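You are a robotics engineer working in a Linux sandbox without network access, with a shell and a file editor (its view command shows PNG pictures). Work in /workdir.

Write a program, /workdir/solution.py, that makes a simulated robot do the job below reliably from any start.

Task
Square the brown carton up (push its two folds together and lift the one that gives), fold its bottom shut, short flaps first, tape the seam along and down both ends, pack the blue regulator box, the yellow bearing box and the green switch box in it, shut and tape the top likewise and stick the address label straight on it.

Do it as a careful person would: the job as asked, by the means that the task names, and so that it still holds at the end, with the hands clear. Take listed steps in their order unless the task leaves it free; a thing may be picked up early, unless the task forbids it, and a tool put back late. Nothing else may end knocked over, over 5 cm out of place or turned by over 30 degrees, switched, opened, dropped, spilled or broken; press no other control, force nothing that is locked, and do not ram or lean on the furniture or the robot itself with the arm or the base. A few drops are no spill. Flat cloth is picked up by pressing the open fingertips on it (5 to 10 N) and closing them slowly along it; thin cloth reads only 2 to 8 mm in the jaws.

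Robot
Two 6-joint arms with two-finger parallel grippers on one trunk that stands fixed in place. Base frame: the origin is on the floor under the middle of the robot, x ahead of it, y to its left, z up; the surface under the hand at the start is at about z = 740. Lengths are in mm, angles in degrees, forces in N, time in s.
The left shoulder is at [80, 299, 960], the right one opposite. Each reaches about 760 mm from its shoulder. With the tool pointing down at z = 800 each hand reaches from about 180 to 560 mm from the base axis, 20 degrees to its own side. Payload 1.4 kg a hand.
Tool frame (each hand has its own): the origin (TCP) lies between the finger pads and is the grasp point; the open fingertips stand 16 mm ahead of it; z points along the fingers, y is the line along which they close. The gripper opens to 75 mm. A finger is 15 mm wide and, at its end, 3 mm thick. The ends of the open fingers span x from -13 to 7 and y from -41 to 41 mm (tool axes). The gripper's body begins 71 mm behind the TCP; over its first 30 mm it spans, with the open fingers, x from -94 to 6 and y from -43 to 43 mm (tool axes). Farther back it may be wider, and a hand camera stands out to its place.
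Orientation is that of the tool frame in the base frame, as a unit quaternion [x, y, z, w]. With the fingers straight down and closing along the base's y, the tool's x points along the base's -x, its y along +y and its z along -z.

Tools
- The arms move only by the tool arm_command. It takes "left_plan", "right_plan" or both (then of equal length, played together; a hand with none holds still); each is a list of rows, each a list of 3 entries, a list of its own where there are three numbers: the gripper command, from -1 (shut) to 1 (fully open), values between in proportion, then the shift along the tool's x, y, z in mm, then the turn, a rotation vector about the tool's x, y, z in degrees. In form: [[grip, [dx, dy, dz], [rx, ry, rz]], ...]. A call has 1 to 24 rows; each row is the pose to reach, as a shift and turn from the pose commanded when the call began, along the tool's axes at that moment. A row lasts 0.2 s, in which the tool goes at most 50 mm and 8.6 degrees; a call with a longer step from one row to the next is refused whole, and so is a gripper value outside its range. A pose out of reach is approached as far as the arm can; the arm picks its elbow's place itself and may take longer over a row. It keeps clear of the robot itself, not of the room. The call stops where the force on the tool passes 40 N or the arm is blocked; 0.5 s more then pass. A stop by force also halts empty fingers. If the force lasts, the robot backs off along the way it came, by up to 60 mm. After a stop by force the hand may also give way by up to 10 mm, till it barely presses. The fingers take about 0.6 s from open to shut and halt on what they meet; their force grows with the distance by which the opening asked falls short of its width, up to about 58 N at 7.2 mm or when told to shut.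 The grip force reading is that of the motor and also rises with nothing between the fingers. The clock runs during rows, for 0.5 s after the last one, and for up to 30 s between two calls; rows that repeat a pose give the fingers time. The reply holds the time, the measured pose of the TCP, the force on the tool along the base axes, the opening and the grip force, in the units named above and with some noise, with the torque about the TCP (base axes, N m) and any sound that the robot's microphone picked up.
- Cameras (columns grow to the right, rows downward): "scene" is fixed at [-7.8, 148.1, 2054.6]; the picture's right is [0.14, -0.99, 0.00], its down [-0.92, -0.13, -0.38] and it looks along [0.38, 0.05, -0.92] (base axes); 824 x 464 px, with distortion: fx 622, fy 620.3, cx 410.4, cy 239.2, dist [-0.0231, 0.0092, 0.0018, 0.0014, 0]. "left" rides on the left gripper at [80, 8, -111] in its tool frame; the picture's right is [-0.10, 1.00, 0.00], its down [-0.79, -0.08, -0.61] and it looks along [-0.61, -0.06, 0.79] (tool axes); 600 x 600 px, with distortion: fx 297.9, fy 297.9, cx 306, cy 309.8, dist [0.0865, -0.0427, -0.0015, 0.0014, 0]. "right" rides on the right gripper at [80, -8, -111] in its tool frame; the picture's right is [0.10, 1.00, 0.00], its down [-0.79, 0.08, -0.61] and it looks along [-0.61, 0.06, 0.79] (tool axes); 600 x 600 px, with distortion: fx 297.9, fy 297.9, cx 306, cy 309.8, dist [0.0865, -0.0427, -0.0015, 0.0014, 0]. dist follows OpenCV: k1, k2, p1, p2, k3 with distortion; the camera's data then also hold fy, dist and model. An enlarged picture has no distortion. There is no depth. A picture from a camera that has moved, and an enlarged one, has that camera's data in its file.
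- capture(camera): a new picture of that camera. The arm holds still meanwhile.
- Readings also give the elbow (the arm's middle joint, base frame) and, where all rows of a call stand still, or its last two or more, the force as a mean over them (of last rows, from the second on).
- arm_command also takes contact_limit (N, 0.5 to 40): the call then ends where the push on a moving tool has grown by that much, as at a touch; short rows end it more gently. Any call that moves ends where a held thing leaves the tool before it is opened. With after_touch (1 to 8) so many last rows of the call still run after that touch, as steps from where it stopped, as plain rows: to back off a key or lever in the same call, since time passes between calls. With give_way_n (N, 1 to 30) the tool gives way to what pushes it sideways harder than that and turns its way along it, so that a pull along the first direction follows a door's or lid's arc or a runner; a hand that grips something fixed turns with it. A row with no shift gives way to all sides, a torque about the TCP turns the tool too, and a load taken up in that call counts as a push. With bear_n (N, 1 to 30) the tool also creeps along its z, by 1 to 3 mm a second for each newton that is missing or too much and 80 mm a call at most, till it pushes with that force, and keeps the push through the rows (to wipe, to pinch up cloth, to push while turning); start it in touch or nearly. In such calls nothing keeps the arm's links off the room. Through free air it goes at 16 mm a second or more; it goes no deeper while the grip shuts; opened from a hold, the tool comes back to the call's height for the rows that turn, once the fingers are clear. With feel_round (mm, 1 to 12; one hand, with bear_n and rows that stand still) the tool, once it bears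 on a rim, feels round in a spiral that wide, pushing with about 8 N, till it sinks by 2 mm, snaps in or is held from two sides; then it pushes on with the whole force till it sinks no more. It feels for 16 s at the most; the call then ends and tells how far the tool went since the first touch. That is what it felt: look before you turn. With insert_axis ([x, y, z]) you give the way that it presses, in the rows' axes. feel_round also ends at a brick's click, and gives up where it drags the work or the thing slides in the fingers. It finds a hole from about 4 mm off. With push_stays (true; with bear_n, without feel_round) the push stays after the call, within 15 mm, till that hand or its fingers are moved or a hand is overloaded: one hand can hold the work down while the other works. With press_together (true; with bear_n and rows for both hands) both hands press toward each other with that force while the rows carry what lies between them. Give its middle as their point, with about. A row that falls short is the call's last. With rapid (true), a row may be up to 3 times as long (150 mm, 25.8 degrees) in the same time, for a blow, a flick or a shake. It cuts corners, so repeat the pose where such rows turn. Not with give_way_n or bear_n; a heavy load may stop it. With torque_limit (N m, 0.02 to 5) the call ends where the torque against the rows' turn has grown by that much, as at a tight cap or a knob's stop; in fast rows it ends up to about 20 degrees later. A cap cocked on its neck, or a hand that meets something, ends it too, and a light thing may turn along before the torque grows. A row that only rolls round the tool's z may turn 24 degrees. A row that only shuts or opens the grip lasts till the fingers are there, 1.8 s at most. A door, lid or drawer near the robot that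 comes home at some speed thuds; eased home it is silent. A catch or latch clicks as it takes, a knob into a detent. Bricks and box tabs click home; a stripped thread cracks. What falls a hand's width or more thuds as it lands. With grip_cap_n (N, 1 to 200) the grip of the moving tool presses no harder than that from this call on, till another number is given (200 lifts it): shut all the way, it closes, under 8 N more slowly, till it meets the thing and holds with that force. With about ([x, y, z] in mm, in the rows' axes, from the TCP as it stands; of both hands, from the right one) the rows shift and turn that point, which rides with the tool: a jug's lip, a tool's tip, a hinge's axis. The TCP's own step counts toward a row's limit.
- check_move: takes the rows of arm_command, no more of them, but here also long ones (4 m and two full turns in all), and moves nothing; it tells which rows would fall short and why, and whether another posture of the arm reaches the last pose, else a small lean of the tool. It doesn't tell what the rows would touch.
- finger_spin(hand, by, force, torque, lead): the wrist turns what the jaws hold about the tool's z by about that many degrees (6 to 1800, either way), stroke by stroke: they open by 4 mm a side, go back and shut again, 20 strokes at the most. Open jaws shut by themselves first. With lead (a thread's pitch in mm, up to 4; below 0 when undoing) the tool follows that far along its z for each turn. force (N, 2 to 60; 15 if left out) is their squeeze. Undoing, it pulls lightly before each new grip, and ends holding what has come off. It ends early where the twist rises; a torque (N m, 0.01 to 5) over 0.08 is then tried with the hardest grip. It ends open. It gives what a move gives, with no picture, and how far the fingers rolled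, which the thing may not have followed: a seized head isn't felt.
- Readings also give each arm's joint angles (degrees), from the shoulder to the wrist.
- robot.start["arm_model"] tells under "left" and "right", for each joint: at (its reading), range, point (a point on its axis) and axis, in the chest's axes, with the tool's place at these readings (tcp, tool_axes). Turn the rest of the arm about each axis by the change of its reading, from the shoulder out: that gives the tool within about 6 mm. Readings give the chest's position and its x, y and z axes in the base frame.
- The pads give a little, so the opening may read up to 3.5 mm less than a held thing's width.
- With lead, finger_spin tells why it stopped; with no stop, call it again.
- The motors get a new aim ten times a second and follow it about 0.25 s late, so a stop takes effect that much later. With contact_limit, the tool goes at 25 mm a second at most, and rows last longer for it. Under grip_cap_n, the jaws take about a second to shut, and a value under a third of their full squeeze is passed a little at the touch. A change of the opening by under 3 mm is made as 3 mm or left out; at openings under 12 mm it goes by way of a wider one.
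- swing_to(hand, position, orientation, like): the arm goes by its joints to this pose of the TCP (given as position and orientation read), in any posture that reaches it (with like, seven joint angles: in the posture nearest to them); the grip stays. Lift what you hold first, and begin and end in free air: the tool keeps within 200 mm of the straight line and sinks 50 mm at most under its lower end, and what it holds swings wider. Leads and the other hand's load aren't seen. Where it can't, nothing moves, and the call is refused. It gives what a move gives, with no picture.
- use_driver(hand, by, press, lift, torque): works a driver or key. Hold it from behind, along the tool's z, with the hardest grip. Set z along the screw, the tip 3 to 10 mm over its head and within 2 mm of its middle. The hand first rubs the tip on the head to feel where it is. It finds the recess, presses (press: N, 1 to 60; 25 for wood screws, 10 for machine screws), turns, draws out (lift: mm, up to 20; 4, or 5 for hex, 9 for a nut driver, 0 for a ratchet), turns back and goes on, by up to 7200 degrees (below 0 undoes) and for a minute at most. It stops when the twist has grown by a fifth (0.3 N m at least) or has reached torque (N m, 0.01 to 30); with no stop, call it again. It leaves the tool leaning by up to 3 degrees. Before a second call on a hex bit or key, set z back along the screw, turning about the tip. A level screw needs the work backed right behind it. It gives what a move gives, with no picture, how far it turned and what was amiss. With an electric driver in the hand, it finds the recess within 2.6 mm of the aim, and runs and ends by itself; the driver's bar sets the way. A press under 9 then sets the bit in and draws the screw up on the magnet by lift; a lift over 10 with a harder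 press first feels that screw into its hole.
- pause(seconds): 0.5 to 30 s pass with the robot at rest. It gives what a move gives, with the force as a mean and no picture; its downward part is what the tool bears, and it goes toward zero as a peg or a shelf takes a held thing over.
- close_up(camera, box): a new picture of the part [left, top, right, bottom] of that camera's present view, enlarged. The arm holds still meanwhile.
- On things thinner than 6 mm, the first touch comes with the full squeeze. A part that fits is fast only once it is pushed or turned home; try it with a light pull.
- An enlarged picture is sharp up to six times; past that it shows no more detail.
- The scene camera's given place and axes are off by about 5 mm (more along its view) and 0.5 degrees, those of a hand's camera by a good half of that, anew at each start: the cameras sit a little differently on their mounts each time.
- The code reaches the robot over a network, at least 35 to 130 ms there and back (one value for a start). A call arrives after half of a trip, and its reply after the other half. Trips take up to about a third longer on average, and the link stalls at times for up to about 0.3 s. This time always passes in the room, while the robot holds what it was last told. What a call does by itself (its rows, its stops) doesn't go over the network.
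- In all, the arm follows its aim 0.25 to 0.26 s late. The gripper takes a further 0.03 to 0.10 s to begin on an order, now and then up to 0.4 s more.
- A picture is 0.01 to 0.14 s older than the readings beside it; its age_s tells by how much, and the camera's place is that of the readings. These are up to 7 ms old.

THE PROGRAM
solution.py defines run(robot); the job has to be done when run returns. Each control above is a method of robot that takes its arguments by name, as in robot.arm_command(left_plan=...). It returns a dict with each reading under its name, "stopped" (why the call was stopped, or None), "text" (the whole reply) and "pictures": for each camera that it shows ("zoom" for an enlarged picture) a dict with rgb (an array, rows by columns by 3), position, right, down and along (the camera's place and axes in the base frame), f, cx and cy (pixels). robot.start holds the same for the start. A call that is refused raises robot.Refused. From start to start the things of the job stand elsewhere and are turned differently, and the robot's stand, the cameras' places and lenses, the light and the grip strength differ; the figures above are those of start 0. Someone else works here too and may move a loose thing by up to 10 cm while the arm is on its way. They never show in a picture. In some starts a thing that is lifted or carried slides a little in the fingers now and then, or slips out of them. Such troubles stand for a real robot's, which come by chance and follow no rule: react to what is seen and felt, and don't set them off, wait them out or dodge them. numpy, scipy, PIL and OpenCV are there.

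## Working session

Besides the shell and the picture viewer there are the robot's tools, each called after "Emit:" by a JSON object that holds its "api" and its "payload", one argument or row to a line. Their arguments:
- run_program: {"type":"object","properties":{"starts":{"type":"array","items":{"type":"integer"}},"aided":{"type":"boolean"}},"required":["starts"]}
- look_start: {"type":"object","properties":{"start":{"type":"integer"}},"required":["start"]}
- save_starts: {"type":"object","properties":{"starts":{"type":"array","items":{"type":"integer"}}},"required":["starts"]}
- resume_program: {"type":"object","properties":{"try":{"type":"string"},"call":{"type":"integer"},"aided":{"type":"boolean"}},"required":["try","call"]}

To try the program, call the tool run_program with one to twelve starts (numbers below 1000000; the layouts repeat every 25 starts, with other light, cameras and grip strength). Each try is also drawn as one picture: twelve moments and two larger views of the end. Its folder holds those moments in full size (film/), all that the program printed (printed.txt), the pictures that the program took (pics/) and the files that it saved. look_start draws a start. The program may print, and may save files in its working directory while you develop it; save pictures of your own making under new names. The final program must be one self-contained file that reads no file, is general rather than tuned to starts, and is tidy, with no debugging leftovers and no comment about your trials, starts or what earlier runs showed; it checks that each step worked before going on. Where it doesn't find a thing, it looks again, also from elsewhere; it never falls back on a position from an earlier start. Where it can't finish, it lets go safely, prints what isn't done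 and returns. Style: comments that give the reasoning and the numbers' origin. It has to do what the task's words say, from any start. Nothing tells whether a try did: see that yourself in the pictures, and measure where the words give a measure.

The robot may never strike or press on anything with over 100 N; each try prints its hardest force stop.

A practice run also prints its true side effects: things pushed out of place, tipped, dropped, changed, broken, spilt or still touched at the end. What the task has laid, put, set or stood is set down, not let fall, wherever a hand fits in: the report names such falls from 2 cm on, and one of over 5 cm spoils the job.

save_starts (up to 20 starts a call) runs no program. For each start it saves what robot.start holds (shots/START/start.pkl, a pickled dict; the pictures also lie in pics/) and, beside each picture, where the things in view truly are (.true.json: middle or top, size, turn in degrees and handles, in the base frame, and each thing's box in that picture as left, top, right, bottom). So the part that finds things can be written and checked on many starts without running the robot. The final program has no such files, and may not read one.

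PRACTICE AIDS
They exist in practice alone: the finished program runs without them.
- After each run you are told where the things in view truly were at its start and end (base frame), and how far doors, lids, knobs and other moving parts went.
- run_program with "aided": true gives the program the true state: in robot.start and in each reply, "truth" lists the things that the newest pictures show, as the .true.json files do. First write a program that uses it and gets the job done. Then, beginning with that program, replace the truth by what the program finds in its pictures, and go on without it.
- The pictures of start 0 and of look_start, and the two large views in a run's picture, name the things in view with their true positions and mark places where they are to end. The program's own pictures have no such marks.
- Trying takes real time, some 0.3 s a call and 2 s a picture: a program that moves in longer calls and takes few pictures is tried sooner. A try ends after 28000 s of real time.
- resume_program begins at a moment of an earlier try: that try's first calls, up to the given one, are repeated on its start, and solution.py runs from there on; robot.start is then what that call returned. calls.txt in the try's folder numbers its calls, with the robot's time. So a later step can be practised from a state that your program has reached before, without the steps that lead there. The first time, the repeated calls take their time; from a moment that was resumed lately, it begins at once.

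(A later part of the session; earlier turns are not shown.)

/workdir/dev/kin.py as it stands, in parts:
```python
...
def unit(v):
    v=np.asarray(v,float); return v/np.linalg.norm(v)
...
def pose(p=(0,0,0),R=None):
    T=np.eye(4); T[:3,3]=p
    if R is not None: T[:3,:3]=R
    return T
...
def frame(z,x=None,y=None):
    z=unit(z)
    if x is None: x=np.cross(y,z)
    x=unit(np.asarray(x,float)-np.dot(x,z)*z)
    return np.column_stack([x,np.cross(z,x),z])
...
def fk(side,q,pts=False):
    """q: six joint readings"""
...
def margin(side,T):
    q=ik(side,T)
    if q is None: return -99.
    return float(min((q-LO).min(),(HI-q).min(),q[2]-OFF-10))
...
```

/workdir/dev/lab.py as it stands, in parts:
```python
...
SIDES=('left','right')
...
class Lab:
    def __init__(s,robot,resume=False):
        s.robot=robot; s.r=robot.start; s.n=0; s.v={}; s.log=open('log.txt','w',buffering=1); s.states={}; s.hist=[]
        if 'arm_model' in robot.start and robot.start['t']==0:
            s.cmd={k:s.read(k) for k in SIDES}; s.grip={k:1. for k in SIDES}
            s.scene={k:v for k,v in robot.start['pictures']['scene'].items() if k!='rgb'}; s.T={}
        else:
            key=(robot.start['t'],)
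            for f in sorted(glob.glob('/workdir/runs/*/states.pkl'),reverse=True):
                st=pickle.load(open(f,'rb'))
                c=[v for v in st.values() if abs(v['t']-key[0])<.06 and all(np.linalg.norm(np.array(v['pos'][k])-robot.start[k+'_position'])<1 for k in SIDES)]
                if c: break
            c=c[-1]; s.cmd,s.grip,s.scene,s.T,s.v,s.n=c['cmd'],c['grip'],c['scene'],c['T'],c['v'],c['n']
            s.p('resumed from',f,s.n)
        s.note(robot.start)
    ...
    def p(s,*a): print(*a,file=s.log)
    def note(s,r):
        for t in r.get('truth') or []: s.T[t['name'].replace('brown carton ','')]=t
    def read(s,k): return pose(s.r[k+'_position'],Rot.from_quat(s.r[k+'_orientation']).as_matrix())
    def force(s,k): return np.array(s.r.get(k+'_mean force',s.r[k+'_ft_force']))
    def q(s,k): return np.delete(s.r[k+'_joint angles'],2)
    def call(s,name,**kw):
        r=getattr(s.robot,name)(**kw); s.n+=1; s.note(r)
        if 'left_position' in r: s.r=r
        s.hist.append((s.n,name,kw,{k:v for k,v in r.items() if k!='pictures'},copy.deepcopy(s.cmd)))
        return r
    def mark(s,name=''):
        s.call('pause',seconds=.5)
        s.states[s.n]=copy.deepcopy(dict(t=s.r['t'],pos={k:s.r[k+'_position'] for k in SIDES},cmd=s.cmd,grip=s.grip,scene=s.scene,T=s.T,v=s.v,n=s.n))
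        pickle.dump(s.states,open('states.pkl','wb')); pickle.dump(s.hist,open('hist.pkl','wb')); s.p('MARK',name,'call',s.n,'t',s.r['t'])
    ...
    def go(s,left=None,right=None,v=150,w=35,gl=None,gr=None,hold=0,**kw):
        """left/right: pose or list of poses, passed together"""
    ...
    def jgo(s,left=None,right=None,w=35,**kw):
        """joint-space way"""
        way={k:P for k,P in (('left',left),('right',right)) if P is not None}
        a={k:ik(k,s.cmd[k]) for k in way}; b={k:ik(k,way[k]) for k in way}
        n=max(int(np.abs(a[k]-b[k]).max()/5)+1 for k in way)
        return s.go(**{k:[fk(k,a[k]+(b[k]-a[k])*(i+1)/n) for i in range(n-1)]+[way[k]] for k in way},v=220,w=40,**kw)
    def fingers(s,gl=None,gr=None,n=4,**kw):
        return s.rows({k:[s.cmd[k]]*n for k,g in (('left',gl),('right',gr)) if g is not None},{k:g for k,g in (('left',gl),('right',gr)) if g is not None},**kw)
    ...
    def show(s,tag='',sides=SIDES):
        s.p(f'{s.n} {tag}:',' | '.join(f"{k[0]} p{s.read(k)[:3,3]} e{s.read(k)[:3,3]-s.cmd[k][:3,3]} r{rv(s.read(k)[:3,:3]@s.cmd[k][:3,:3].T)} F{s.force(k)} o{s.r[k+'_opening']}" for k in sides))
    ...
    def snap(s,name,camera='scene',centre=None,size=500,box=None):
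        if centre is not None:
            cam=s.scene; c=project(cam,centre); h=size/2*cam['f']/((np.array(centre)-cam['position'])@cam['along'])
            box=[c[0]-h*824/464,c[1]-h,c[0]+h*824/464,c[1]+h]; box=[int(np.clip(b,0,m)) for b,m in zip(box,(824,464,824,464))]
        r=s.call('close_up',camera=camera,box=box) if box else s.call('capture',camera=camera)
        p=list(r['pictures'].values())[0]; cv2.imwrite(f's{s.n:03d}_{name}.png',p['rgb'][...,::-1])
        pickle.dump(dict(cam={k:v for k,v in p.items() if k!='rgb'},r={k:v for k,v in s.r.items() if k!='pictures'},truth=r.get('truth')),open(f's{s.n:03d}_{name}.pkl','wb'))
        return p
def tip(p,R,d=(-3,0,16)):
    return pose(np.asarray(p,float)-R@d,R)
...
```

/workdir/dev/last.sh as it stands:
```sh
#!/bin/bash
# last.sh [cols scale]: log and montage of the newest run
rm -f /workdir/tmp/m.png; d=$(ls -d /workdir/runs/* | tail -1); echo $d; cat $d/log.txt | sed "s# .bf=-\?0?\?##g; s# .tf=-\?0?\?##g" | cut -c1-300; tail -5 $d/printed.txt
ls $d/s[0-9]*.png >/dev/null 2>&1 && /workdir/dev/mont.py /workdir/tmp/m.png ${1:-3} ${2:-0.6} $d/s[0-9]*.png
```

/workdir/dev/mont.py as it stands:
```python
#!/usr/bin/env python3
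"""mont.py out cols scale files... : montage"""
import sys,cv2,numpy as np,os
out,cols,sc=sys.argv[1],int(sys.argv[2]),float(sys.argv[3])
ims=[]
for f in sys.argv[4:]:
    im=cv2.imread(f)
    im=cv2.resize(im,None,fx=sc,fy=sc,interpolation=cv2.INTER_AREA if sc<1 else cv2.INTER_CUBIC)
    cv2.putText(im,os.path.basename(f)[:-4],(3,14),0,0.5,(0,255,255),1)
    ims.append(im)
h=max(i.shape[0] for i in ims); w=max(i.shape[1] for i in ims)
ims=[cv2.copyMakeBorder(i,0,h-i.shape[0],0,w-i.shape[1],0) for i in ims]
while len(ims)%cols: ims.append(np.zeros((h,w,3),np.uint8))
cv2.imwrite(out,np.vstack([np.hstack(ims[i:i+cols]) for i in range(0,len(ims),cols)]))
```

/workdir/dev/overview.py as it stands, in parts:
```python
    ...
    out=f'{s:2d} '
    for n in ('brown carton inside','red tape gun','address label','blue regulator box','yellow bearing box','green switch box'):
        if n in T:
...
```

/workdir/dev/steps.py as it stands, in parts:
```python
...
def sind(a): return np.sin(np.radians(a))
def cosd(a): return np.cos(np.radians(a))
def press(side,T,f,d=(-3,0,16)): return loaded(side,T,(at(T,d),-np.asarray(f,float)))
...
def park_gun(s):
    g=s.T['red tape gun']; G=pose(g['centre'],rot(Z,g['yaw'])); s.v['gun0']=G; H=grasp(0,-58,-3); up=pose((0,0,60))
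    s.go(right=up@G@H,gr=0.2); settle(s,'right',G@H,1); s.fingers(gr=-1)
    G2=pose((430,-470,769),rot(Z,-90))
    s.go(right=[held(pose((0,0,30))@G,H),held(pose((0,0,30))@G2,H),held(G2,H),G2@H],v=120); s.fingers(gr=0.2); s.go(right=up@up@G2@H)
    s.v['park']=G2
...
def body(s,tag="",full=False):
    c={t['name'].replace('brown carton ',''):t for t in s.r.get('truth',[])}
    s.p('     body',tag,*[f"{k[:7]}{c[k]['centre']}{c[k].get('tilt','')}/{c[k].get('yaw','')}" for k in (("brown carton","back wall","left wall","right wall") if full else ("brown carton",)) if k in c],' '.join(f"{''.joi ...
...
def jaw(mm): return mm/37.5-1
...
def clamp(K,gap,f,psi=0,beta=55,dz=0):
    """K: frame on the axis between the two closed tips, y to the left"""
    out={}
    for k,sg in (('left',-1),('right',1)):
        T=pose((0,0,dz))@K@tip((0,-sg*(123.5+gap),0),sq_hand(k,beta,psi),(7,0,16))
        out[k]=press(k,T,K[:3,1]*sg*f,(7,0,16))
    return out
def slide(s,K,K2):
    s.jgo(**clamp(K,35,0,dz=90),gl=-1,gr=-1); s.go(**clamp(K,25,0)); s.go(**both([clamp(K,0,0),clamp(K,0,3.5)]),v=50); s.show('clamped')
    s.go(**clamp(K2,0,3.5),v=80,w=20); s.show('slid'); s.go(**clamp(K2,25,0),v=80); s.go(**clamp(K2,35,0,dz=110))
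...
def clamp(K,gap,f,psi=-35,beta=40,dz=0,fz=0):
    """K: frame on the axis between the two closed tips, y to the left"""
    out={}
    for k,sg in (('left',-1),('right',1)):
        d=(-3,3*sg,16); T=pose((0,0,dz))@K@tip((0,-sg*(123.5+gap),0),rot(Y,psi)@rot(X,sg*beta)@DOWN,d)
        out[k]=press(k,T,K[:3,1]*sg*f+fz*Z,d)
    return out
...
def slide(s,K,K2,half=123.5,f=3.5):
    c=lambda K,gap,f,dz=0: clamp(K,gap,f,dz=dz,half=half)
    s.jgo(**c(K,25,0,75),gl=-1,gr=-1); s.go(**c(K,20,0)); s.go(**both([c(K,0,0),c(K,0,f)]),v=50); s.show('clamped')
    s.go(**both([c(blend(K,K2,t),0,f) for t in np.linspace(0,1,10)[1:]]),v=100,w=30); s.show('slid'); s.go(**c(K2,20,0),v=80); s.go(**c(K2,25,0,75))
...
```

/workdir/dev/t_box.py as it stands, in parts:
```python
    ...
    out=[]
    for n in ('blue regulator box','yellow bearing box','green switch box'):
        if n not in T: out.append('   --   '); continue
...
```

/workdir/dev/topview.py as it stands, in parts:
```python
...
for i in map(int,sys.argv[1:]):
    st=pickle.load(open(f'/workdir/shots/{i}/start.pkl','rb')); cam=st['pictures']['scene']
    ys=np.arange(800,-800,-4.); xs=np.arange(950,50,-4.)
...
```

```bash
cd /workdir; ls runs/057_start0 runs/056_start0/film runs/050_start0; dev/mont.py tmp/m.png 2 0.8 runs/057_start0/s*.png; cat runs/056_start0/log.txt | tail -30 | cut -c1-200
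```

```text
runs/050_start0:
calls.txt
film
film.png
hist.pkl
log.txt
pics
printed.txt
s189_off.pkl
s189_off.png
s238_off.pkl
s238_off.png
s255_end_left.pkl
s255_end_left.png
s256_zoom_left.pkl
s256_zoom_left.png
s258_end_right.pkl
s258_end_right.png
s259_zoom_right.pkl
s259_zoom_right.png
solution.py
states.pkl

runs/056_start0/film:
00_443s.png
01_453s.png
02_456s.png
03_464s.png
04_467s.png
05_474s.png
06_479s.png
07_487s.png
08_492s.png
09_497s.png
10_499s.png
11_505s.png

runs/057_start0:
calls.txt
film
film.png
log.txt
pics
printed.txt
s002_sheet.pkl
s002_sheet.png
s003_feeder.pkl
s003_feeder.png
s005_side.pkl
s005_side.png
s006_sidez.pkl
s006_sidez.png
solution.py
255 synced: l p[404.9 147.9 988.9] e[-0.9 -0.1 -2.6] r[ 0.4  0.7 -0.2] F[ 4.  -1.7  1.4] o0.0
   sync right 0.8 None t: 446.2 / left_position: [405.0, 148.2, 988.8] / left_orientation: [0.057, 0.945, -0.206, 0.246] / left_f
256 synced: r p[ 404.1 -167.2  987.3] e[-1.7  0.8 -4.2] r[-0.2  0.4  0.3] F[-1.9  0.4 -1.6] o0.0
260 clamped angle 0 centre [409.5 -12.5 877. ] P [-48.4 136.6] [-47.3 138.1] tipz [137, 138] 
262 -45,180 angle 24 centre [408.  -14.5 902. ] P [-48.  139.8] [-47.4 135.6] tipz [183, 180] 
264 -45,208 angle 93 centre [355.  -15.5 896. ] P [-52.6 144.1] [-53.9 138.8] tipz [209, 209] 
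266 -20,180 angle 91 centre [380.  -14.5 868. ] P [-53.7 141.6] [-52.5 139.3] tipz [181, 181] 
268 5,160 angle 89 centre [407.  -13.  847.5] P [-52.8 142.9] [-52.6 138.9] tipz [159, 162] 
270 5,135 angle 90 centre [412.  -13.  828.5] P [-51.9 141.6] [-52.8 139.4] tipz [140, 141] 
274 clamped -45 angle 90 centre [412.  -13.  828.5] P [-3.7 98.2] [-2.  99.4] tipz [92, 90] 
276 up angle 102 centre [408.5 -13.5 839. ] P [-19.6 101.8] [-15.8  98. ] tipz [123, 124] 
278 down angle 90 centre [416.  -14.5 828.5] P [-13.8 106.2] [-10.1 100.9] tipz [102, 99] 
282 clamped -30 angle 90 centre [416.  -14.5 828.5] P [-5.5 94.9] [-3.6 95.2] tipz [93, 93] 
284 up angle 99 centre [413.5 -12.5 840.5] P [-8.  92.5] [-19.4  96.4] tipz [120, 122] 
286 down angle 90 centre [418.  -14.  828.5] P [-5. 94.] [-7.3 97.7] tipz [94, 96] 
290 clamped -45 angle 90 centre [418.  -13.5 829. ] P [-3.  91.6] [-1.1 93.8] tipz [91, 91] 
292 up angle 104 centre [414.5 -13.  841. ] P [-6.6 91. ] [-18.  95.] tipz [122, 126] 
294 down angle 90 centre [421.  -14.  828.5] P [-3.2 91.2] [-6.  93.5] tipz [92, 94] rtf=3
298 clamped -30 angle 90 centre [420.  -13.5 829. ] P [-3.9 89.5] [-2.4 90.9] tipz [92, 92] rtf=2
300 up angle 108 centre [416. -14. 840.] P [-6.3 89.8] [-5.3 90.1] tipz [121, 119] rtf=3
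302 down angle 91 centre [425. -15. 829.] P [-4.8 89.7] [-4.1 89.3] tipz [94, 94] rtf=3
306 clamped angle 90 centre [424. -14. 829.] P [-3.8 87.8] [-1.9 87.6] tipz [93, 91] rtf=4
308 -34,125 angle 113 centre [421. -15. 845.] P [-6.8 88. ] [-1.5 85.9] tipz [129, 128] rtf=4
310 -34,150 angle 13 centre [353.5 -19.  843. ] P [ 10.6 189.7] [  5.8 191.7] tipz [152, 155] rtf=4
312 0,132 angle 9 centre [391. -16. 822.] P [ 10.  189.3] [  6.2 191.7] tipz [132, 135] ltf=2 rtf=5
314 30,110 angle -180 centre [429.5 -14.5 799. ] P [-10.8  84.7] [-4.3 82.6] tipz [111, 113] ltf=3 rtf=5
316 40,92 angle -180 centre [436.5 -14.  792.5] P [-11.6  87.1] [-4.9 90.7] tipz [102, 99] ltf=3 rtf=4
318 2,92 angle 180 centre [416.5 -13.  792.5] P [ 1.2 96.8] [-4.7 89. ] tipz [93, 101] ltf=3
321 end angle 180 centre [413.5 -13.5 792.5] P [  2.3 -30.2] [  2.2 -28.7] tipz [220, 218] 
MARK flipped call 322 t 504.8
```

View /workdir/tmp/m.png

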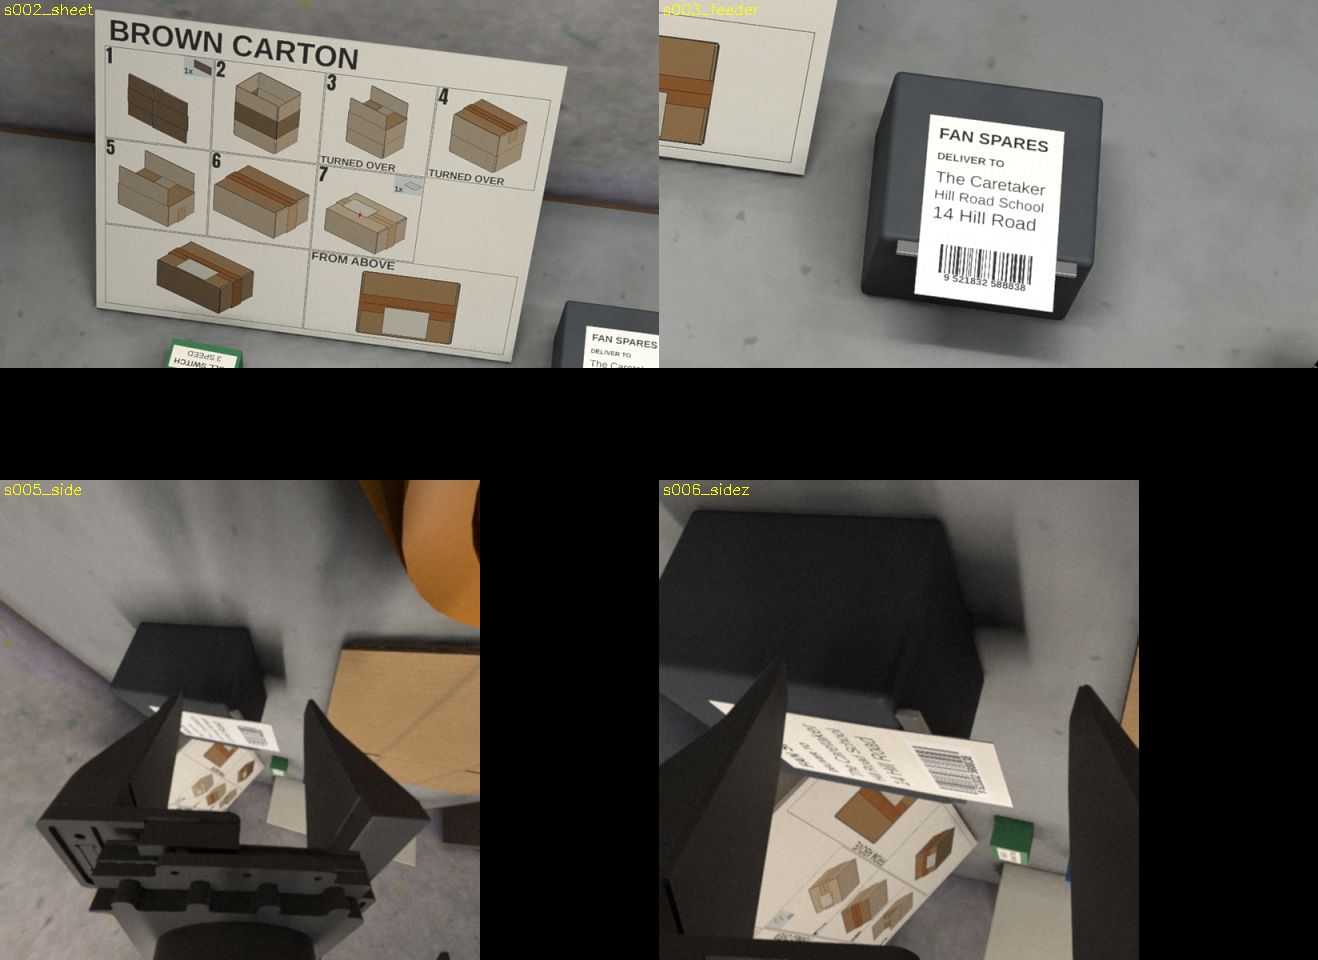

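```bash
cd /workdir; cat dev/topview.py; python3 - <<'E'
import sys; sys.path.insert(0,'dev')
from lab import *
import json
for i in range(25):
    st=pickle.load(open(f'shots/{i}/start.pkl','rb'))
    d=json.load(open(f'shots/{i}/pics/000_scene.true.json')); d=d if isinstance(d,list) else d.get('things',d)
    T={t['name'].replace('brown carton ',''):t for t in d}
    e=[np.linalg.norm(fk(k,np.delete(st[k+'_joint angles'],2))[:3,3]-st[k+'_position']) for k in SIDES]
    g=lambda n:(f"({T[n]['centre'][0]:.0f},{T[n]['centre'][1]:.0f}){T[n]['yaw']:.0f}" if n in T else '-')
    print(i,np.round(e,1),st['chest position'],'cam',np.round(st['pictures']['scene']['position']).astype(int),round(st['pictures']['scene']['f']),'C',T['inside']['top'][:2] if 'inside' in T else None,T['inside']['yaw']+90 if 'inside' in T else None,'gun',g('red tape gun'),'lab',g('address label'),'B',g('blue regulator box'),'Y',g('yellow bearing box'),'G',g('green switch box'))
E
```

```text
from lab import *
import json,sys
tiles=[]
for i in map(int,sys.argv[1:]):
    st=pickle.load(open(f'/workdir/shots/{i}/start.pkl','rb')); cam=st['pictures']['scene']
    ys=np.arange(800,-800,-4.); xs=np.arange(950,50,-4.)
    P=np.stack([*np.meshgrid(xs,ys,indexing='ij'),np.full((len(xs),len(ys)),745.)],-1)
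    uv=project(cam,P).astype(np.float32); im=cv2.remap(cam['rgb'],uv[...,0],uv[...,1],cv2.INTER_LINEAR)[...,::-1].copy()
    f=lambda x,y:(int((800-y)/4),int((950-x)/4))
    cv2.rectangle(im,f(430+136,160),f(430-136,-80),(255,255,0),1); cv2.putText(im,str(i),(3,14),0,.5,(0,255,255),1)
    tiles.append(im)
while len(tiles)%5: tiles.append(tiles[0]*0)
cv2.imwrite('/workdir/tmp/m.png',np.vstack([np.hstack(tiles[i:i+5]) for i in range(0,len(tiles),5)]))
0 [0.5 0.8] [0.1, -0.0, 960.0] cam [  -8  148 2055] 622 C [410.0, 175.0] 0.0 gun (499,-246)10 lab (690,-60)-90 B (582,418)102 Y (358,490)-133 G (677,339)87
1 [0.4 0.6] [0.1, -0.1, 959.9] cam [ 187  254 1833] 488 C [306.0, 211.0] -1.0 gun (430,-204)10 lab (685,-66)-86 B (467,409)-72 Y (567,297)8 G (505,523)108
2 [0.8 0.7] [0.0, 0.0, 960.2] cam [ 338  -54 1707] 513 C [472.0, 191.0] -4.0 gun (549,-196)10 lab (740,-10)-90 B (379,483)42 Y (663,393)93 G (616,486)-111
3 [0.8 0.5] [0.1, -0.0, 960.0] cam [ -72  168 2029] 622 C [360.0, 175.0] 0.0 gun (449,-246)10 lab (640,-60)-90 B (434,361)-102 Y (611,244)71 G (613,419)91
4 [0.8 0.5] [-0.2, -0.0, 960.1] cam [ 256  237 1760] 428 C [360.0, 175.0] 0.0 gun (449,-246)10 lab (640,-60)-90 B (514,395)-141 Y (368,415)-110 G (628,382)-116
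5 [1.  0.4] [-0.0, -0.1, 960.1] cam [ 102  425 2049] 622 C [360.0, 175.0] 0.0 gun (449,-246)10 lab (640,-60)-90 B (516,361)102 Y (360,398)15 G (626,281)-158
6 [0.6 0.6] [0.0, 0.1, 959.9] cam [ 254   -3 1810] 500 C [318.0, 165.0] 26.0 gun (447,-203)15 lab (673,-89)-97 B (288,390)-113 Y (583,482)-114 G (434,479)-179
7 [0.2 0.7] [0.1, -0.0, 959.9] cam [ 185   32 2077] 622 C [460.0, 225.0] 0.0 gun (549,-196)10 lab (740,-10)-90 B (384,498)164 Y (699,312)-110 G (715,176)-180
8 [0.4 0.6] [-0.0, -0.0, 960.0] cam [ 254  280 1764] 556 C [460.0, 175.0] 0.0 gun (549,-246)10 lab (740,-60)-90 B (488,485)-70 Y (688,211)-159 G (622,488)67
9 [0.4 0.5] [-0.2, 0.0, 960.0] cam [  99 -185 2049] 622 C [360.0, 175.0] 0.0 gun (449,-246)10 lab (640,-60)-90 B (307,490)72 Y (430,336)29 G (608,316)107
10 [0.2 0.3] [0.0, 0.1, 959.9] cam [  21  409 2071] 622 C [410.0, 225.0] 0.0 gun (499,-196)10 lab (690,-10)-90 B (449,550)69 Y (328,417)-65 G (583,416)159
11 [0.5 0.6] [0.1, -0.1, 960.0] cam [ 330  115 1815] 375 C [406.0, 206.0] 17.0 gun (505,-223)8 lab (737,-72)-65 B (662,455)147 Y (572,426)93 G (678,338)36
12 [0.4 0.7] [-0.1, -0.0, 960.0] cam [ 108  650 1614] 602 C [451.0, 337.0] -27.0 gun (499,-168)21 lab (725,-22)-92 B (617,525)84 Y (675,432)85 G (410,519)2
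13 [0.9 0.5] [-0.1, 0.0, 960.0] cam [  57 -864 1408] 622 C [410.0, 161.0] 9.0 gun (409,-246)5 lab (725,-47)-98 B (299,330)-7 Y (342,458)-66 G (424,339)-6
14 [0.8 0.6] [0.1, -0.1, 960.0] cam [ 114  662 1593] 522 C [433.0, 144.0] 7.0 gun (420,-239)14 lab (686,-78)-94 B (294,389)112 Y (452,474)107 G (540,398)-144
15 [0.7 0.3] [-0.2, -0.1, 960.0] cam [ 149  321 1757] 551 C [373.0, 172.0] 19.0 gun (472,-173)2 lab (726,-35)-91 B (413,441)48 Y (657,326)72 G (611,522)148
16 [0.5 0.7] [0.2, 0.2, 960.1] cam [ 161  179 1740] 565 C [460.0, 225.0] 0.0 gun (549,-196)10 lab (740,-10)-90 B (698,502)-147 Y (546,391)-114 G (712,397)-68
17 [0.6 0.7] [0.1, 0.1, 959.9] cam [ 268   22 1794] 504 C [415.0, 193.0] 12.0 gun - lab (754,-70)-79 B (553,502)19 Y (620,359)168 G (710,410)107
18 [0.5 0.5] [0.0, -0.1, 959.9] cam [ 234    1 1852] 622 C [390.0, -171.0] -55.0 gun (189,-545)-32 lab (403,-506)-119 B (560,21)17 Y (629,-133)-127 G (689,-35)-84
19 [0.8 0.7] [0.1, 0.2, 959.9] cam [ 213  270 1790] 569 C [429.0, 200.0] 20.0 gun (486,-162)19 lab (740,0)-105 B (438,477)-26 Y (539,416)109 G (656,438)-166
20 [0.4 0.3] [-0.1, -0.1, 959.9] cam [ 210  222 1776] 485 C [336.0, 149.0] 22.0 gun (452,-246)15 lab (646,-55)-98 B (323,453)159 Y (486,378)78 G (597,474)-150
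21 [0.4 0.5] [-0.1, -0.1, 960.0] cam [ 268  155 1845] 474 C [410.0, 275.0] 0.0 gun (499,-146)10 lab (690,40)-90 B (385,535)139 Y (634,413)7 G (631,235)-80
22 [0.8 0.5] [0.1, 0.1, 959.9] cam [ 297  -26 1740] 544 C [471.0, 132.0] 13.0 gun (536,-214)-6 lab (765,-57)-93 B (451,342)-110 Y (476,521)34 G (633,328)-16
23 [0.6 0.3] [0.2, 0.1, 960.0] cam [ 247  771 1576] 556 C [419.0, 135.0] 5.0 gun (456,-226)8 lab (752,-72)-70 B (408,494)54 Y (472,391)-160 G (538,320)-3
24 [0.5 0.4] [0.1, -0.1, 959.9] cam [ 326  307 1782] 527 C [457.0, 159.0] -8.0 gun - lab (781,-52)-90 B (536,518)-93 Y (525,385)-171 G (692,131)57
```

```bash
cd /workdir/dev; python3 topview.py $(seq 0 24)
```

```text
(no output)
```

View /workdir/tmp/m.png

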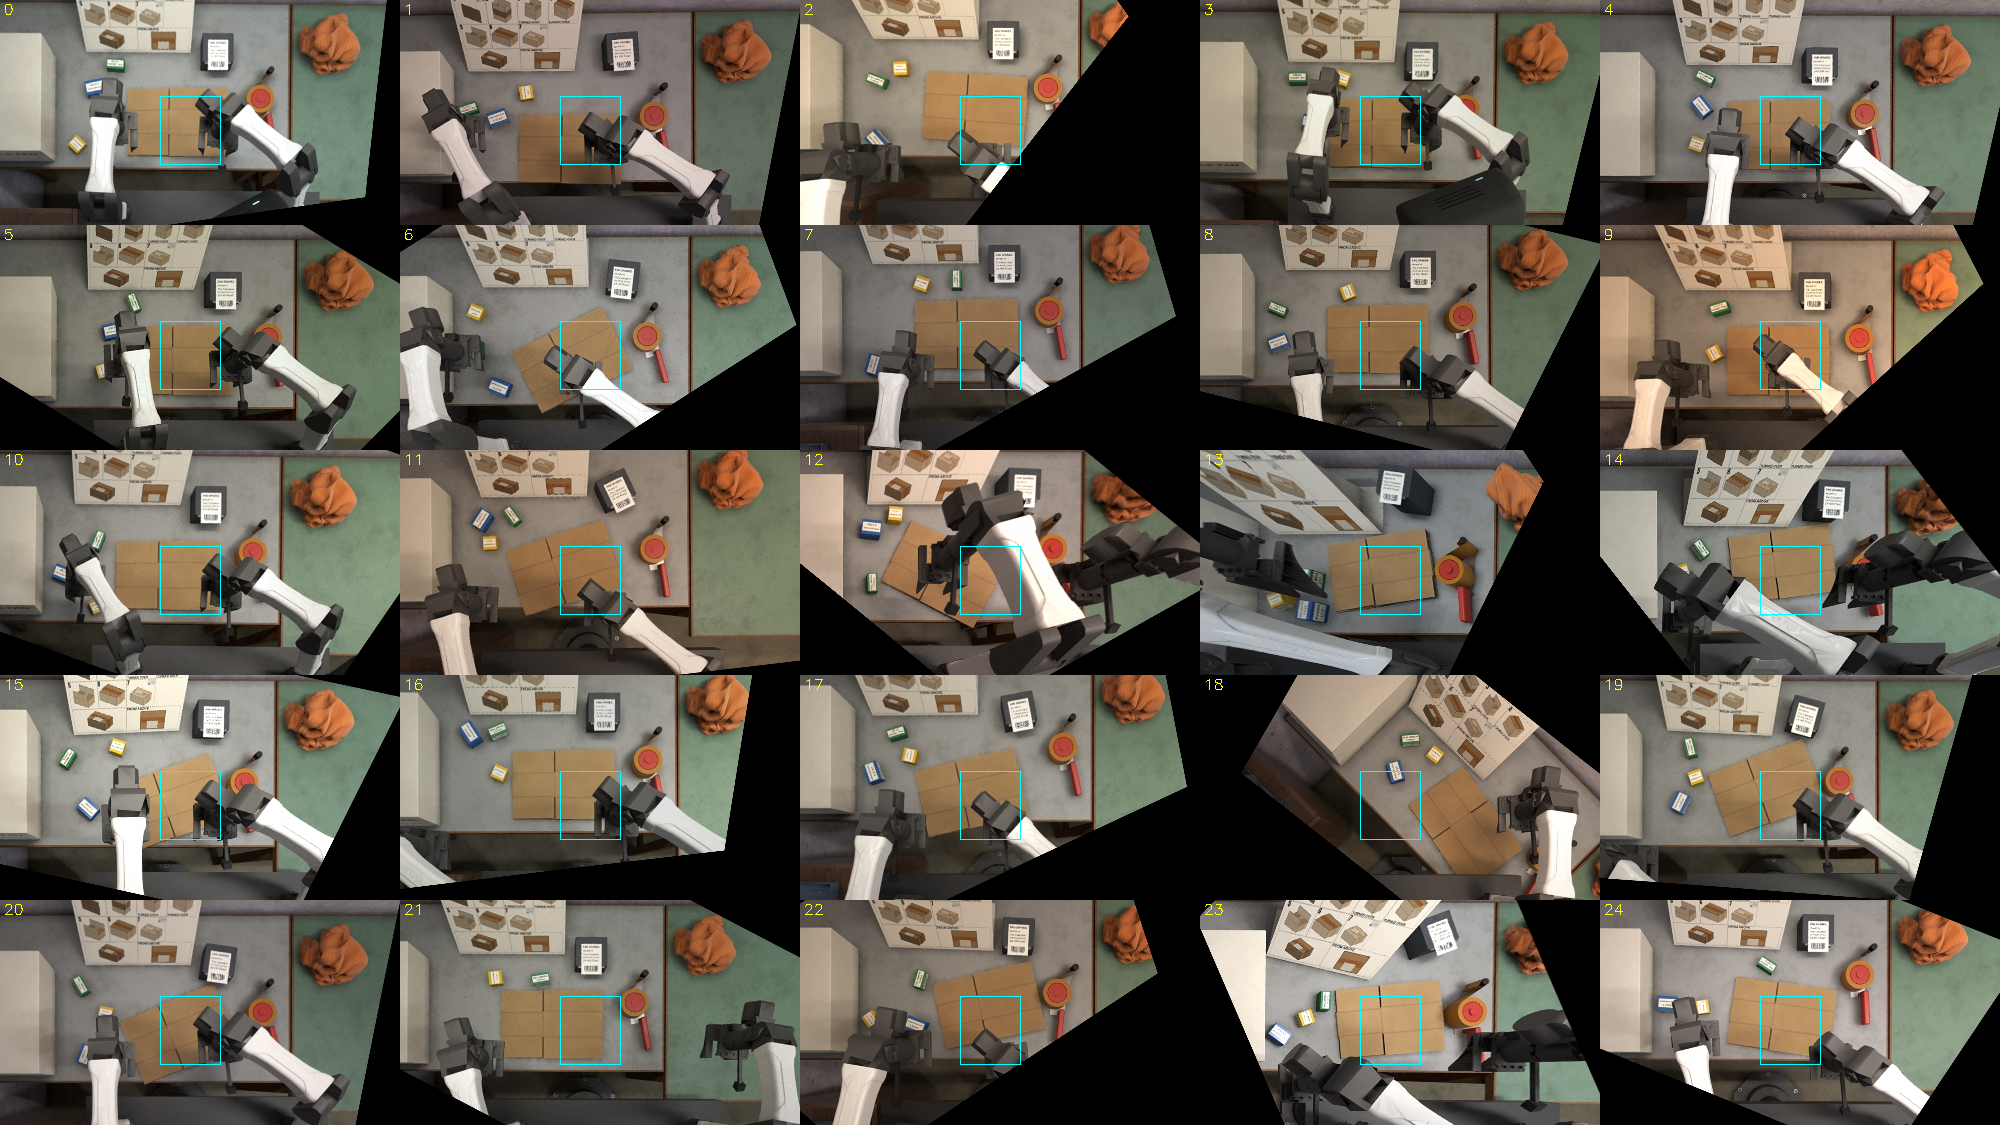

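```bash
cd /workdir; for d in runs/052_* runs/008_* runs/056* runs/050*; do echo $d; ls -l --time-style=full-iso $d | awk '{print $7,$9}' | sort | sed -n '2p;3p;$p' | tr '\n' ' '; echo; tail -1 $d/calls.txt | cut -c1-100; done
```

```text
runs/052_start0
00:00:00.000000000 calls.txt 00:00:00.000000000 film.png 10:08:49.140072864 film 
36 128.6 s pause
runs/052_start3
00:00:00.000000000 calls.txt 00:00:00.000000000 film.png 10:08:54.256072864 film 
36 128.8 s pause
runs/052_start7
00:00:00.000000000 calls.txt 00:00:00.000000000 film.png 10:08:58.744072864 film 
36 131.3 s pause
runs/008_start0
00:00:00.000000000 calls.txt 00:00:00.000000000 film.png 06:48:22.328072864 film 
71 154.9 s pause
runs/008_start11
00:00:00.000000000 calls.txt 00:00:00.000000000 film.png 06:48:11.232072864 film 
68 148.8 s pause
runs/056_start0
00:00:00.000000000 calls.txt 00:00:00.000000000 film.png 10:25:35.112072864 film 
322 504.8 s pause
runs/050_start0
00:00:00.000000000 calls.txt 00:00:00.000000000 film.png 09:53:12.064072864 film 
259 451.8 s close_up
```

```bash
cd /workdir
cat >> dev/steps.py <<'E'
BOX={'blue regulator box':(75,55,40),'yellow bearing box':(52,52,30),'green switch box':(70,40,34)}
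def box_grasps(B,size):
    out=[]
    for turn in (0,180)+((90,270) if size[0]==size[1] else ()):
        for tilt in range(-50,51,5):
            H=pose((0,0,max(size[2]/2-14,22-size[2]/2)),rot(Z,turn)@DOWN@rot(Y,tilt))
            m=min(margin('left',pose((0,0,dz))@B@H) for dz in (0,60))
            if m>4: out.append((abs(tilt)-m*.01,H,turn,tilt))
    return sorted(out,key=lambda o:o[0])
def box_of(s,name):
    s.call('capture',camera='scene'); t=s.T[name]; s.p('   ',name,t['centre'],t['yaw'],t['tilt']); return pose(t['centre'],rot(Z,t['yaw']))
def pick_box(s,name):
    B=box_of(s,name); _,H,turn,tilt=box_grasps(B,BOX[name])[0]; s.p('grasp',turn,tilt)
    s.jgo(left=pose((0,0,90))@B@H if margin('left',pose((0,0,90))@B@H)>0 else pose((0,0,60))@B@H,gl=1); s.go(left=B@H,v=100); s.fingers(gl=-1,n=6,grip_cap_n=20); s.show('grip',['left'])
    s.go(left=pose((0,0,60))@B@H); return H,tilt
def pack(s,name,K,w,z):
    H,tilt=pick_box(s,name); size=BOX[name]
    if tilt:
        T=pose((400,330,740+size[2]/2+H[2,3]+1),DOWN@rot(Y,tilt)); s.jgo(left=pose((0,0,60))@T); s.go(left=T,v=80); s.fingers(gl=1); s.go(left=pose((0,0,70))@T)
        H,tilt=pick_box(s,name)
    T=K@pose((w,0,z+size[2]/2+H[2,3]),frame(-Z,Y)); up=pose(np.r_[T[:2,3],975],T[:3,:3])
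    s.jgo(left=pose((380,280,980),rot(Z,-45)@DOWN)); s.jgo(left=up); s.snap('over','left'); box_of(s,name); s.show('over',['left'])
    s.go(left=pose((0,0,15))@T,v=120); s.go(left=T,v=40); s.show('down',['left']); box_of(s,name)
    s.fingers(gl=jaw(size[1]+12)); s.go(left=up,v=120); box_of(s,name)
    s.jgo(left=pose((380,280,980),rot(Z,-45)@DOWN),gl=1)
E
cat > solution.py <<'E'
import sys; sys.path.insert(0,'/workdir/dev')
from steps import *
def run(robot):
    s=Lab(robot)
    s.call('capture',camera='scene'); body(s); t=s.T['inside']; s.p(t)
    K=pose((413,-14,800),rot(Z,3)); K2=pose((405,65,800))
    slide(s,K@pose((0,0,10)),K2@pose((0,0,10)))
    s.go(**clamp(K2,40,0,dz=170))
    s.jgo(right=pose((330,-330,1000),FWD),left=pose((380,280,980),rot(Z,-45)@DOWN))
    s.call('capture',camera='scene'); body(s); t=s.T['inside']; s.p(t)
    K=pose(np.r_[t['top'][:2],0],rot(Z,(t['yaw']+90+90)%180-90))
    pack(s,'blue regulator box',K,-42,748)
    pack(s,'yellow bearing box',K,-42,788)
    pack(s,'green switch box',K,48,748)
    s.snap('packed',centre=K[:3,3]+800*Z,size=350)
    s.mark('packed')
E
```

```text
(no output)
```

Emit:
{"api": "resume_program", "payload": {
  "try": "056_start0",
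  "call": 322,
  "aided": true
}}

```text
start 0: the program crashed; ended at 518 s after 11 calls; force stops 0; side effects: none; picture: runs/058_start0/film.png
truly, at the start (base frame, mm): blue regulator box middle [582.0, 418.0, 760.0], turned 102.0 degrees; brown carton inside top [410.0, 175.0, 828.0], turned -90.0 degrees; yellow bearing box middle [358.0, 490.0, 755.0], turned -133.0 degrees; green switch box middle [677.0, 339.0, 757.0], turned 87.0 degrees; address label middle [690.0, -60.0, 815.0], turned -90.0 degrees; brown carton back bottom flap middle [361.0, 5.0, 752.0], turned to 0.0 degrees (shut 90.0, open 0.0); brown carton back wall middle [455.0, 5.0, 752.0], turned to 178.0 degrees (shut 90.0, open 0.0); brown carton left bottom flap middle [365.0, 210.0, 749.0], turned to 0.0 degrees (shut 90.0, open 0.0); brown carton front bottom flap middle [361.0, 175.0, 742.0], turned to 0.0 degrees (shut 90.0, open 0.0); brown carton left wall middle [455.0, 210.0, 749.0], turned to 2.0 degrees (shut 90.0, open 0.0); brown carton back top flap middle [549.0, 5.0, 752.0], turned to 0.0 degrees (shut 90.0, open 0.0); red tape gun middle [499.0, -246.0, 769.0], turned 10.0 degrees; brown carton left top flap middle [545.0, 210.0, 749.0], turned to 0.0 degrees (shut 90.0, open 0.0); brown carton front top flap middle [549.0, 175.0, 742.0], turned to 0.0 degrees (shut 90.0, open 0.0)
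truly, at the end (base frame, mm): brown carton middle [323.0, 60.0, 792.0], turned 90.0 degrees; blue regulator box middle [582.0, 418.0, 760.0], turned 102.0 degrees; brown carton inside top [410.0, 59.0, 748.0], turned 90.0 degrees; yellow bearing box middle [358.0, 490.0, 755.0], turned -133.0 degrees; green switch box middle [677.0, 339.0, 757.0], turned 87.0 degrees; address label middle [690.0, -60.0, 815.0], turned -90.0 degrees; brown carton right top flap middle [410.0, 180.0, 883.0], turned to 1.3 degrees (shut 90.0, open 0.0); brown carton right wall middle [411.0, 181.0, 793.0], turned to 89.7 degrees (shut 90.0, open 0.0); brown carton front top flap middle [323.0, 60.0, 886.0], turned to 0.3 degrees (shut 90.0, open 0.0); brown carton back top flap middle [496.0, 59.0, 887.0], turned to 1.0 degrees (shut 90.0, open 0.0); brown carton right bottom flap middle [411.0, 138.0, 746.0], turned to 89.8 degrees (shut 90.0, open 0.0); red tape gun middle [428.0, -461.0, 769.0], turned -92.0 degrees; brown carton left top flap middle [409.0, -61.0, 883.0], turned to 1.4 degrees (shut 90.0, open 0.0); brown carton back wall middle [497.0, 59.0, 793.0], turned to 90.3 degrees (shut 90.0, open 0.0); brown carton front bottom flap middle [366.0, 60.0, 742.0], turned to 90.1 degrees (shut 90.0, open 0.0); brown carton back bottom flap middle [454.0, 59.0, 742.0], turned to 89.8 degrees (shut 90.0, open 0.0)
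truly, parts that move: brown carton back bottom flap turns from 90 (shut) to 0 (open) degrees: 0 at the start, 0 to 90.1 on the way, 89.8 at the end; brown carton back wall turns from 90 (shut) to 0 (open) degrees: 178 at the start, 90.3 to 178 on the way, 90.3 at the end; brown carton left bottom flap turns from 90 (shut) to 0 (open) degrees: 0 at the start, 0 to 90 on the way, 89.8 at the end; brown carton front bottom flap turns from 90 (shut) to 0 (open) degrees: 0 at the start, 0 to 90.2 on the way, 90.1 at the end; brown carton left wall turns from 90 (shut) to 0 (open) degrees: 2 at the start, 2 to 89.8 on the way, 89.7 at the end; brown carton back top flap turns from 90 (shut) to 0 (open) degrees: 0 at the start, 0 to 1.1 on the way, 1 at the end; brown carton left top flap turns from 90 (shut) to 0 (open) degrees: 0 at the start, 0 to 2.8 on the way, 1.4 at the end; brown carton front top flap turns from 90 (shut) to 0 (open) degrees: 0 at the start, 0 to 0.3 on the way, 0.3 at the end
Traceback (most recent call last):
  File "solution.py", line 12, in run
    pack(s,'blue regulator box',K,-42,748)
    ~~~~^^^^^^^^^^^^^^^^^^^^^^^^^^^^^^^^^^
  File "/workdir/dev/steps.py", line 396, in pack
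    H,tilt=pick_box(s,name); size=BOX[name]
           ~~~~~~~~^^^^^^^^
  File "/workdir/dev/steps.py", line 392, in pick_box
    B=box_of(s,name); _,H,turn,tilt=box_grasps(B,BOX[name])[0]; s.p('grasp',turn,tilt)
                                    ~~~~~~~~~~~~~~~~~~~~~~~^^^
IndexError: list index out of range
```

```bash
cd /workdir; dev/last.sh 4 0.6
```

```text
/workdir/runs/058_start0
resumed from /workdir/runs/056_start0/states.pkl 322
     body  brown c[327.0, -19.0, 792.0]90/93.0 bbf=90 fbf=90 lbf=90 rbf=90 btf=1 ltf=2 rtf=1 bw=90 lw=90 rw=90
{'name': 'brown carton inside', 'top': [413.0, -14.0, 748.0], 'size': [228.0, 158.0], 'yaw': 93.0}
326 clamped: l p[396.7 114.6 823.2] e[-2.1 12.2 -5.7] r[2.3 0.9 1.2] F[-1.8  3.7  2.8] o0.0 | r p[ 408.8 -143.1  823.4] e[  0.6 -10.8  -2.4] r[-2.   0.2 -1.2] F[-1.5 -2.9  0.4] o0.0
327 slid: l p[399.5 190.1 821.3] e[ 6.   6.2 -3.6] r[ 1.5 -0.4  1.1] F[ 3.4  1.5 -2.1] o0.0 | r p[394.9 -64.6 824.3] e[ -1.8 -13.8  -5.7] r[-2.   0.6 -0.6] F[-5.2 -5.9  1.2] o0.0
     body  brown c[323.0, 60.0, 792.0]90/90.0 bbf=90 fbf=90 rbf=90 btf=1 ltf=1 rtf=1 bw=90 rw=90
{'name': 'brown carton inside', 'top': [410.0, 59.0, 748.0], 'size': [228.0, 158.0], 'yaw': 90.0}
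    blue regulator box [582.0, 418.0, 760.0] 102.0 0
           ~~~~~~~~^^^^^^^^
  File "/workdir/dev/steps.py", line 392, in pick_box
    B=box_of(s,name); _,H,turn,tilt=box_grasps(B,BOX[name])[0]; s.p('grasp',turn,tilt)
                                    ~~~~~~~~~~~~~~~~~~~~~~~^^^
IndexError: list index out of range
```

View /workdir/tmp/m.png

```text
The path /workdir/tmp/m.png does not exist. Please provide a valid path.
```

```bash
cd /workdir; cat >> dev/steps.py <<'E'
def box_grasps(B,size):
    out=[]
    for turn in (0,180)+((90,270) if size[0]==size[1] else ()):
        for tilt in range(-55,56,5):
          for crook in (0,5,-5,10,-10,15,-15):
           for skew in (0,8,-8):
            H=pose((0,0,max(size[2]/2-14,20-size[2]/2)+abs(crook)*.4),rot(Z,turn+skew)@rot(X,crook)@DOWN@rot(Y,tilt))
            m=min(margin('left',pose((0,0,dz))@B@H) for dz in (0,50))
            if m>3: out.append((abs(tilt)/10+abs(crook)/4+abs(skew)/5-m*.001,H,turn,(tilt,crook,skew)))
    return sorted(out,key=lambda o:o[0])
def nearer(s,name,B):
    size=BOX[name]; out=unit(np.r_[B[:2,3]-[60,300],0]); top=B[:3,3]+size[2]/2*Z
    R=frame(sind(45)*out-cosd(45)*Z,-out); T=tip(top+4*out,R,(7,0,16)); mv=pose(-110*out)
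    s.jgo(left=pose((0,0,50))@T,gl=jaw(25)); s.go(left=[T,press('left',T,-4*Z,(7,0,16))],v=50); s.show('on',['left'])
    s.go(left=press('left',mv@T,-4*Z-1.2*out,(7,0,16)),v=60); s.show('dragged',['left']); s.go(left=pose((0,0,60))@mv@T)
def pick_box(s,name):
    B=box_of(s,name); G=box_grasps(B,BOX[name])
    if not G: nearer(s,name,B); B=box_of(s,name); G=box_grasps(B,BOX[name])
    _,H,turn,tilt=G[0]; s.p('grasp',turn,tilt)
    s.jgo(left=pose((0,0,50))@B@H,gl=1); s.go(left=B@H,v=100); s.fingers(gl=-1,n=6,grip_cap_n=20); s.show('grip',['left'])
    s.go(left=pose((0,0,50))@B@H); box_of(s,name); return H,tilt[0]
E
cd dev; cat > t_box.py <<'E'
from steps import *
import json
for i in range(25):
    d=json.load(open(f'/workdir/shots/{i}/pics/000_scene.true.json')); d=d if isinstance(d,list) else d.get('things',d)
    T={t['name']:t for t in d}; o=[]
    for n in BOX:
        B=pose(T[n]['centre'],rot(Z,T[n]['yaw'])); G=box_grasps(B,BOX[n]); o.append(f"{n[0]} {np.linalg.norm(B[:2,3]-[60,300]):.0f} {G[0][3] if G else 'DRAG'}")
    print(i,*o,sep=' | ')
E
python3 t_box.py
```

```text
0 | b 535 (0, 5, 0) | y 353 (0, 0, 0) | g 618 DRAG
1 | b 421 (0, 0, 0) | y 507 (0, 0, 0) | g 498 (0, 0, 0)
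2 | b 368 (0, 0, 0) | y 610 (-35, 0, 0) | g 586 (-35, 0, 0)
3 | b 379 (0, 0, 0) | y 554 (5, 5, 0) | g 566 (0, 10, 0)
4 | b 464 (0, 0, 0) | y 329 (0, 0, 0) | g 574 (-35, 0, 0)
5 | b 460 (0, 0, 0) | y 316 (0, 0, 0) | g 566 (-25, 0, 0)
6 | b 245 (0, 0, 0) | y 554 (-20, 0, 0) | g 415 (0, 0, 0)
7 | b 380 (0, 0, 0) | y 639 (-40, 0, 0) | g 667 (-50, 0, 0)
8 | b 466 (0, 0, 0) | y 634 (-45, 0, 0) | g 593 (-35, 0, 0)
9 | b 312 (0, 0, 0) | y 372 (0, 0, 0) | g 548 (0, -5, 0)
10 | b 462 (0, 0, 0) | y 292 (0, 0, 0) | g 536 (-15, 0, 0)
11 | b 622 (-50, 0, 0) | y 527 (0, 0, 0) | g 619 (-40, 0, 0)
12 | b 601 (15, 10, 0) | y 629 (-40, 0, 0) | g 413 (0, 0, 0)
13 | b 241 (0, 0, 0) | y 323 (0, 0, 0) | g 366 (0, 0, 0)
14 | b 250 (0, 0, 0) | y 429 (0, 0, 0) | g 490 (-5, 0, 0)
15 | b 380 (0, 0, 0) | y 598 (-30, 0, 0) | g 594 (-40, 0, 0)
16 | b 669 (-50, 0, 0) | y 494 (0, 0, 0) | g 659 DRAG
17 | b 533 (-15, 0, 0) | y 563 (-20, 0, 0) | g 659 DRAG
18 | b 573 (-30, 0, 0) | y 715 DRAG | g 713 DRAG
19 | b 417 (0, 0, 0) | y 493 (0, 0, 0) | g 612 (-35, 0, 0)
20 | b 304 (0, 0, 0) | y 433 (0, 0, 0) | g 564 (-25, 0, 0)
21 | b 401 (0, 0, 0) | y 585 (-25, 0, 0) | g 575 (0, -10, 0)
22 | b 393 (0, 0, 0) | y 471 (0, 0, 0) | g 574 (-25, 0, 0)
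23 | b 398 (0, 0, 0) | y 422 (0, 0, 0) | g 478 (0, 0, 0)
24 | b 524 (0, 0, 0) | y 473 (0, 0, 0) | g 654 DRAG
```

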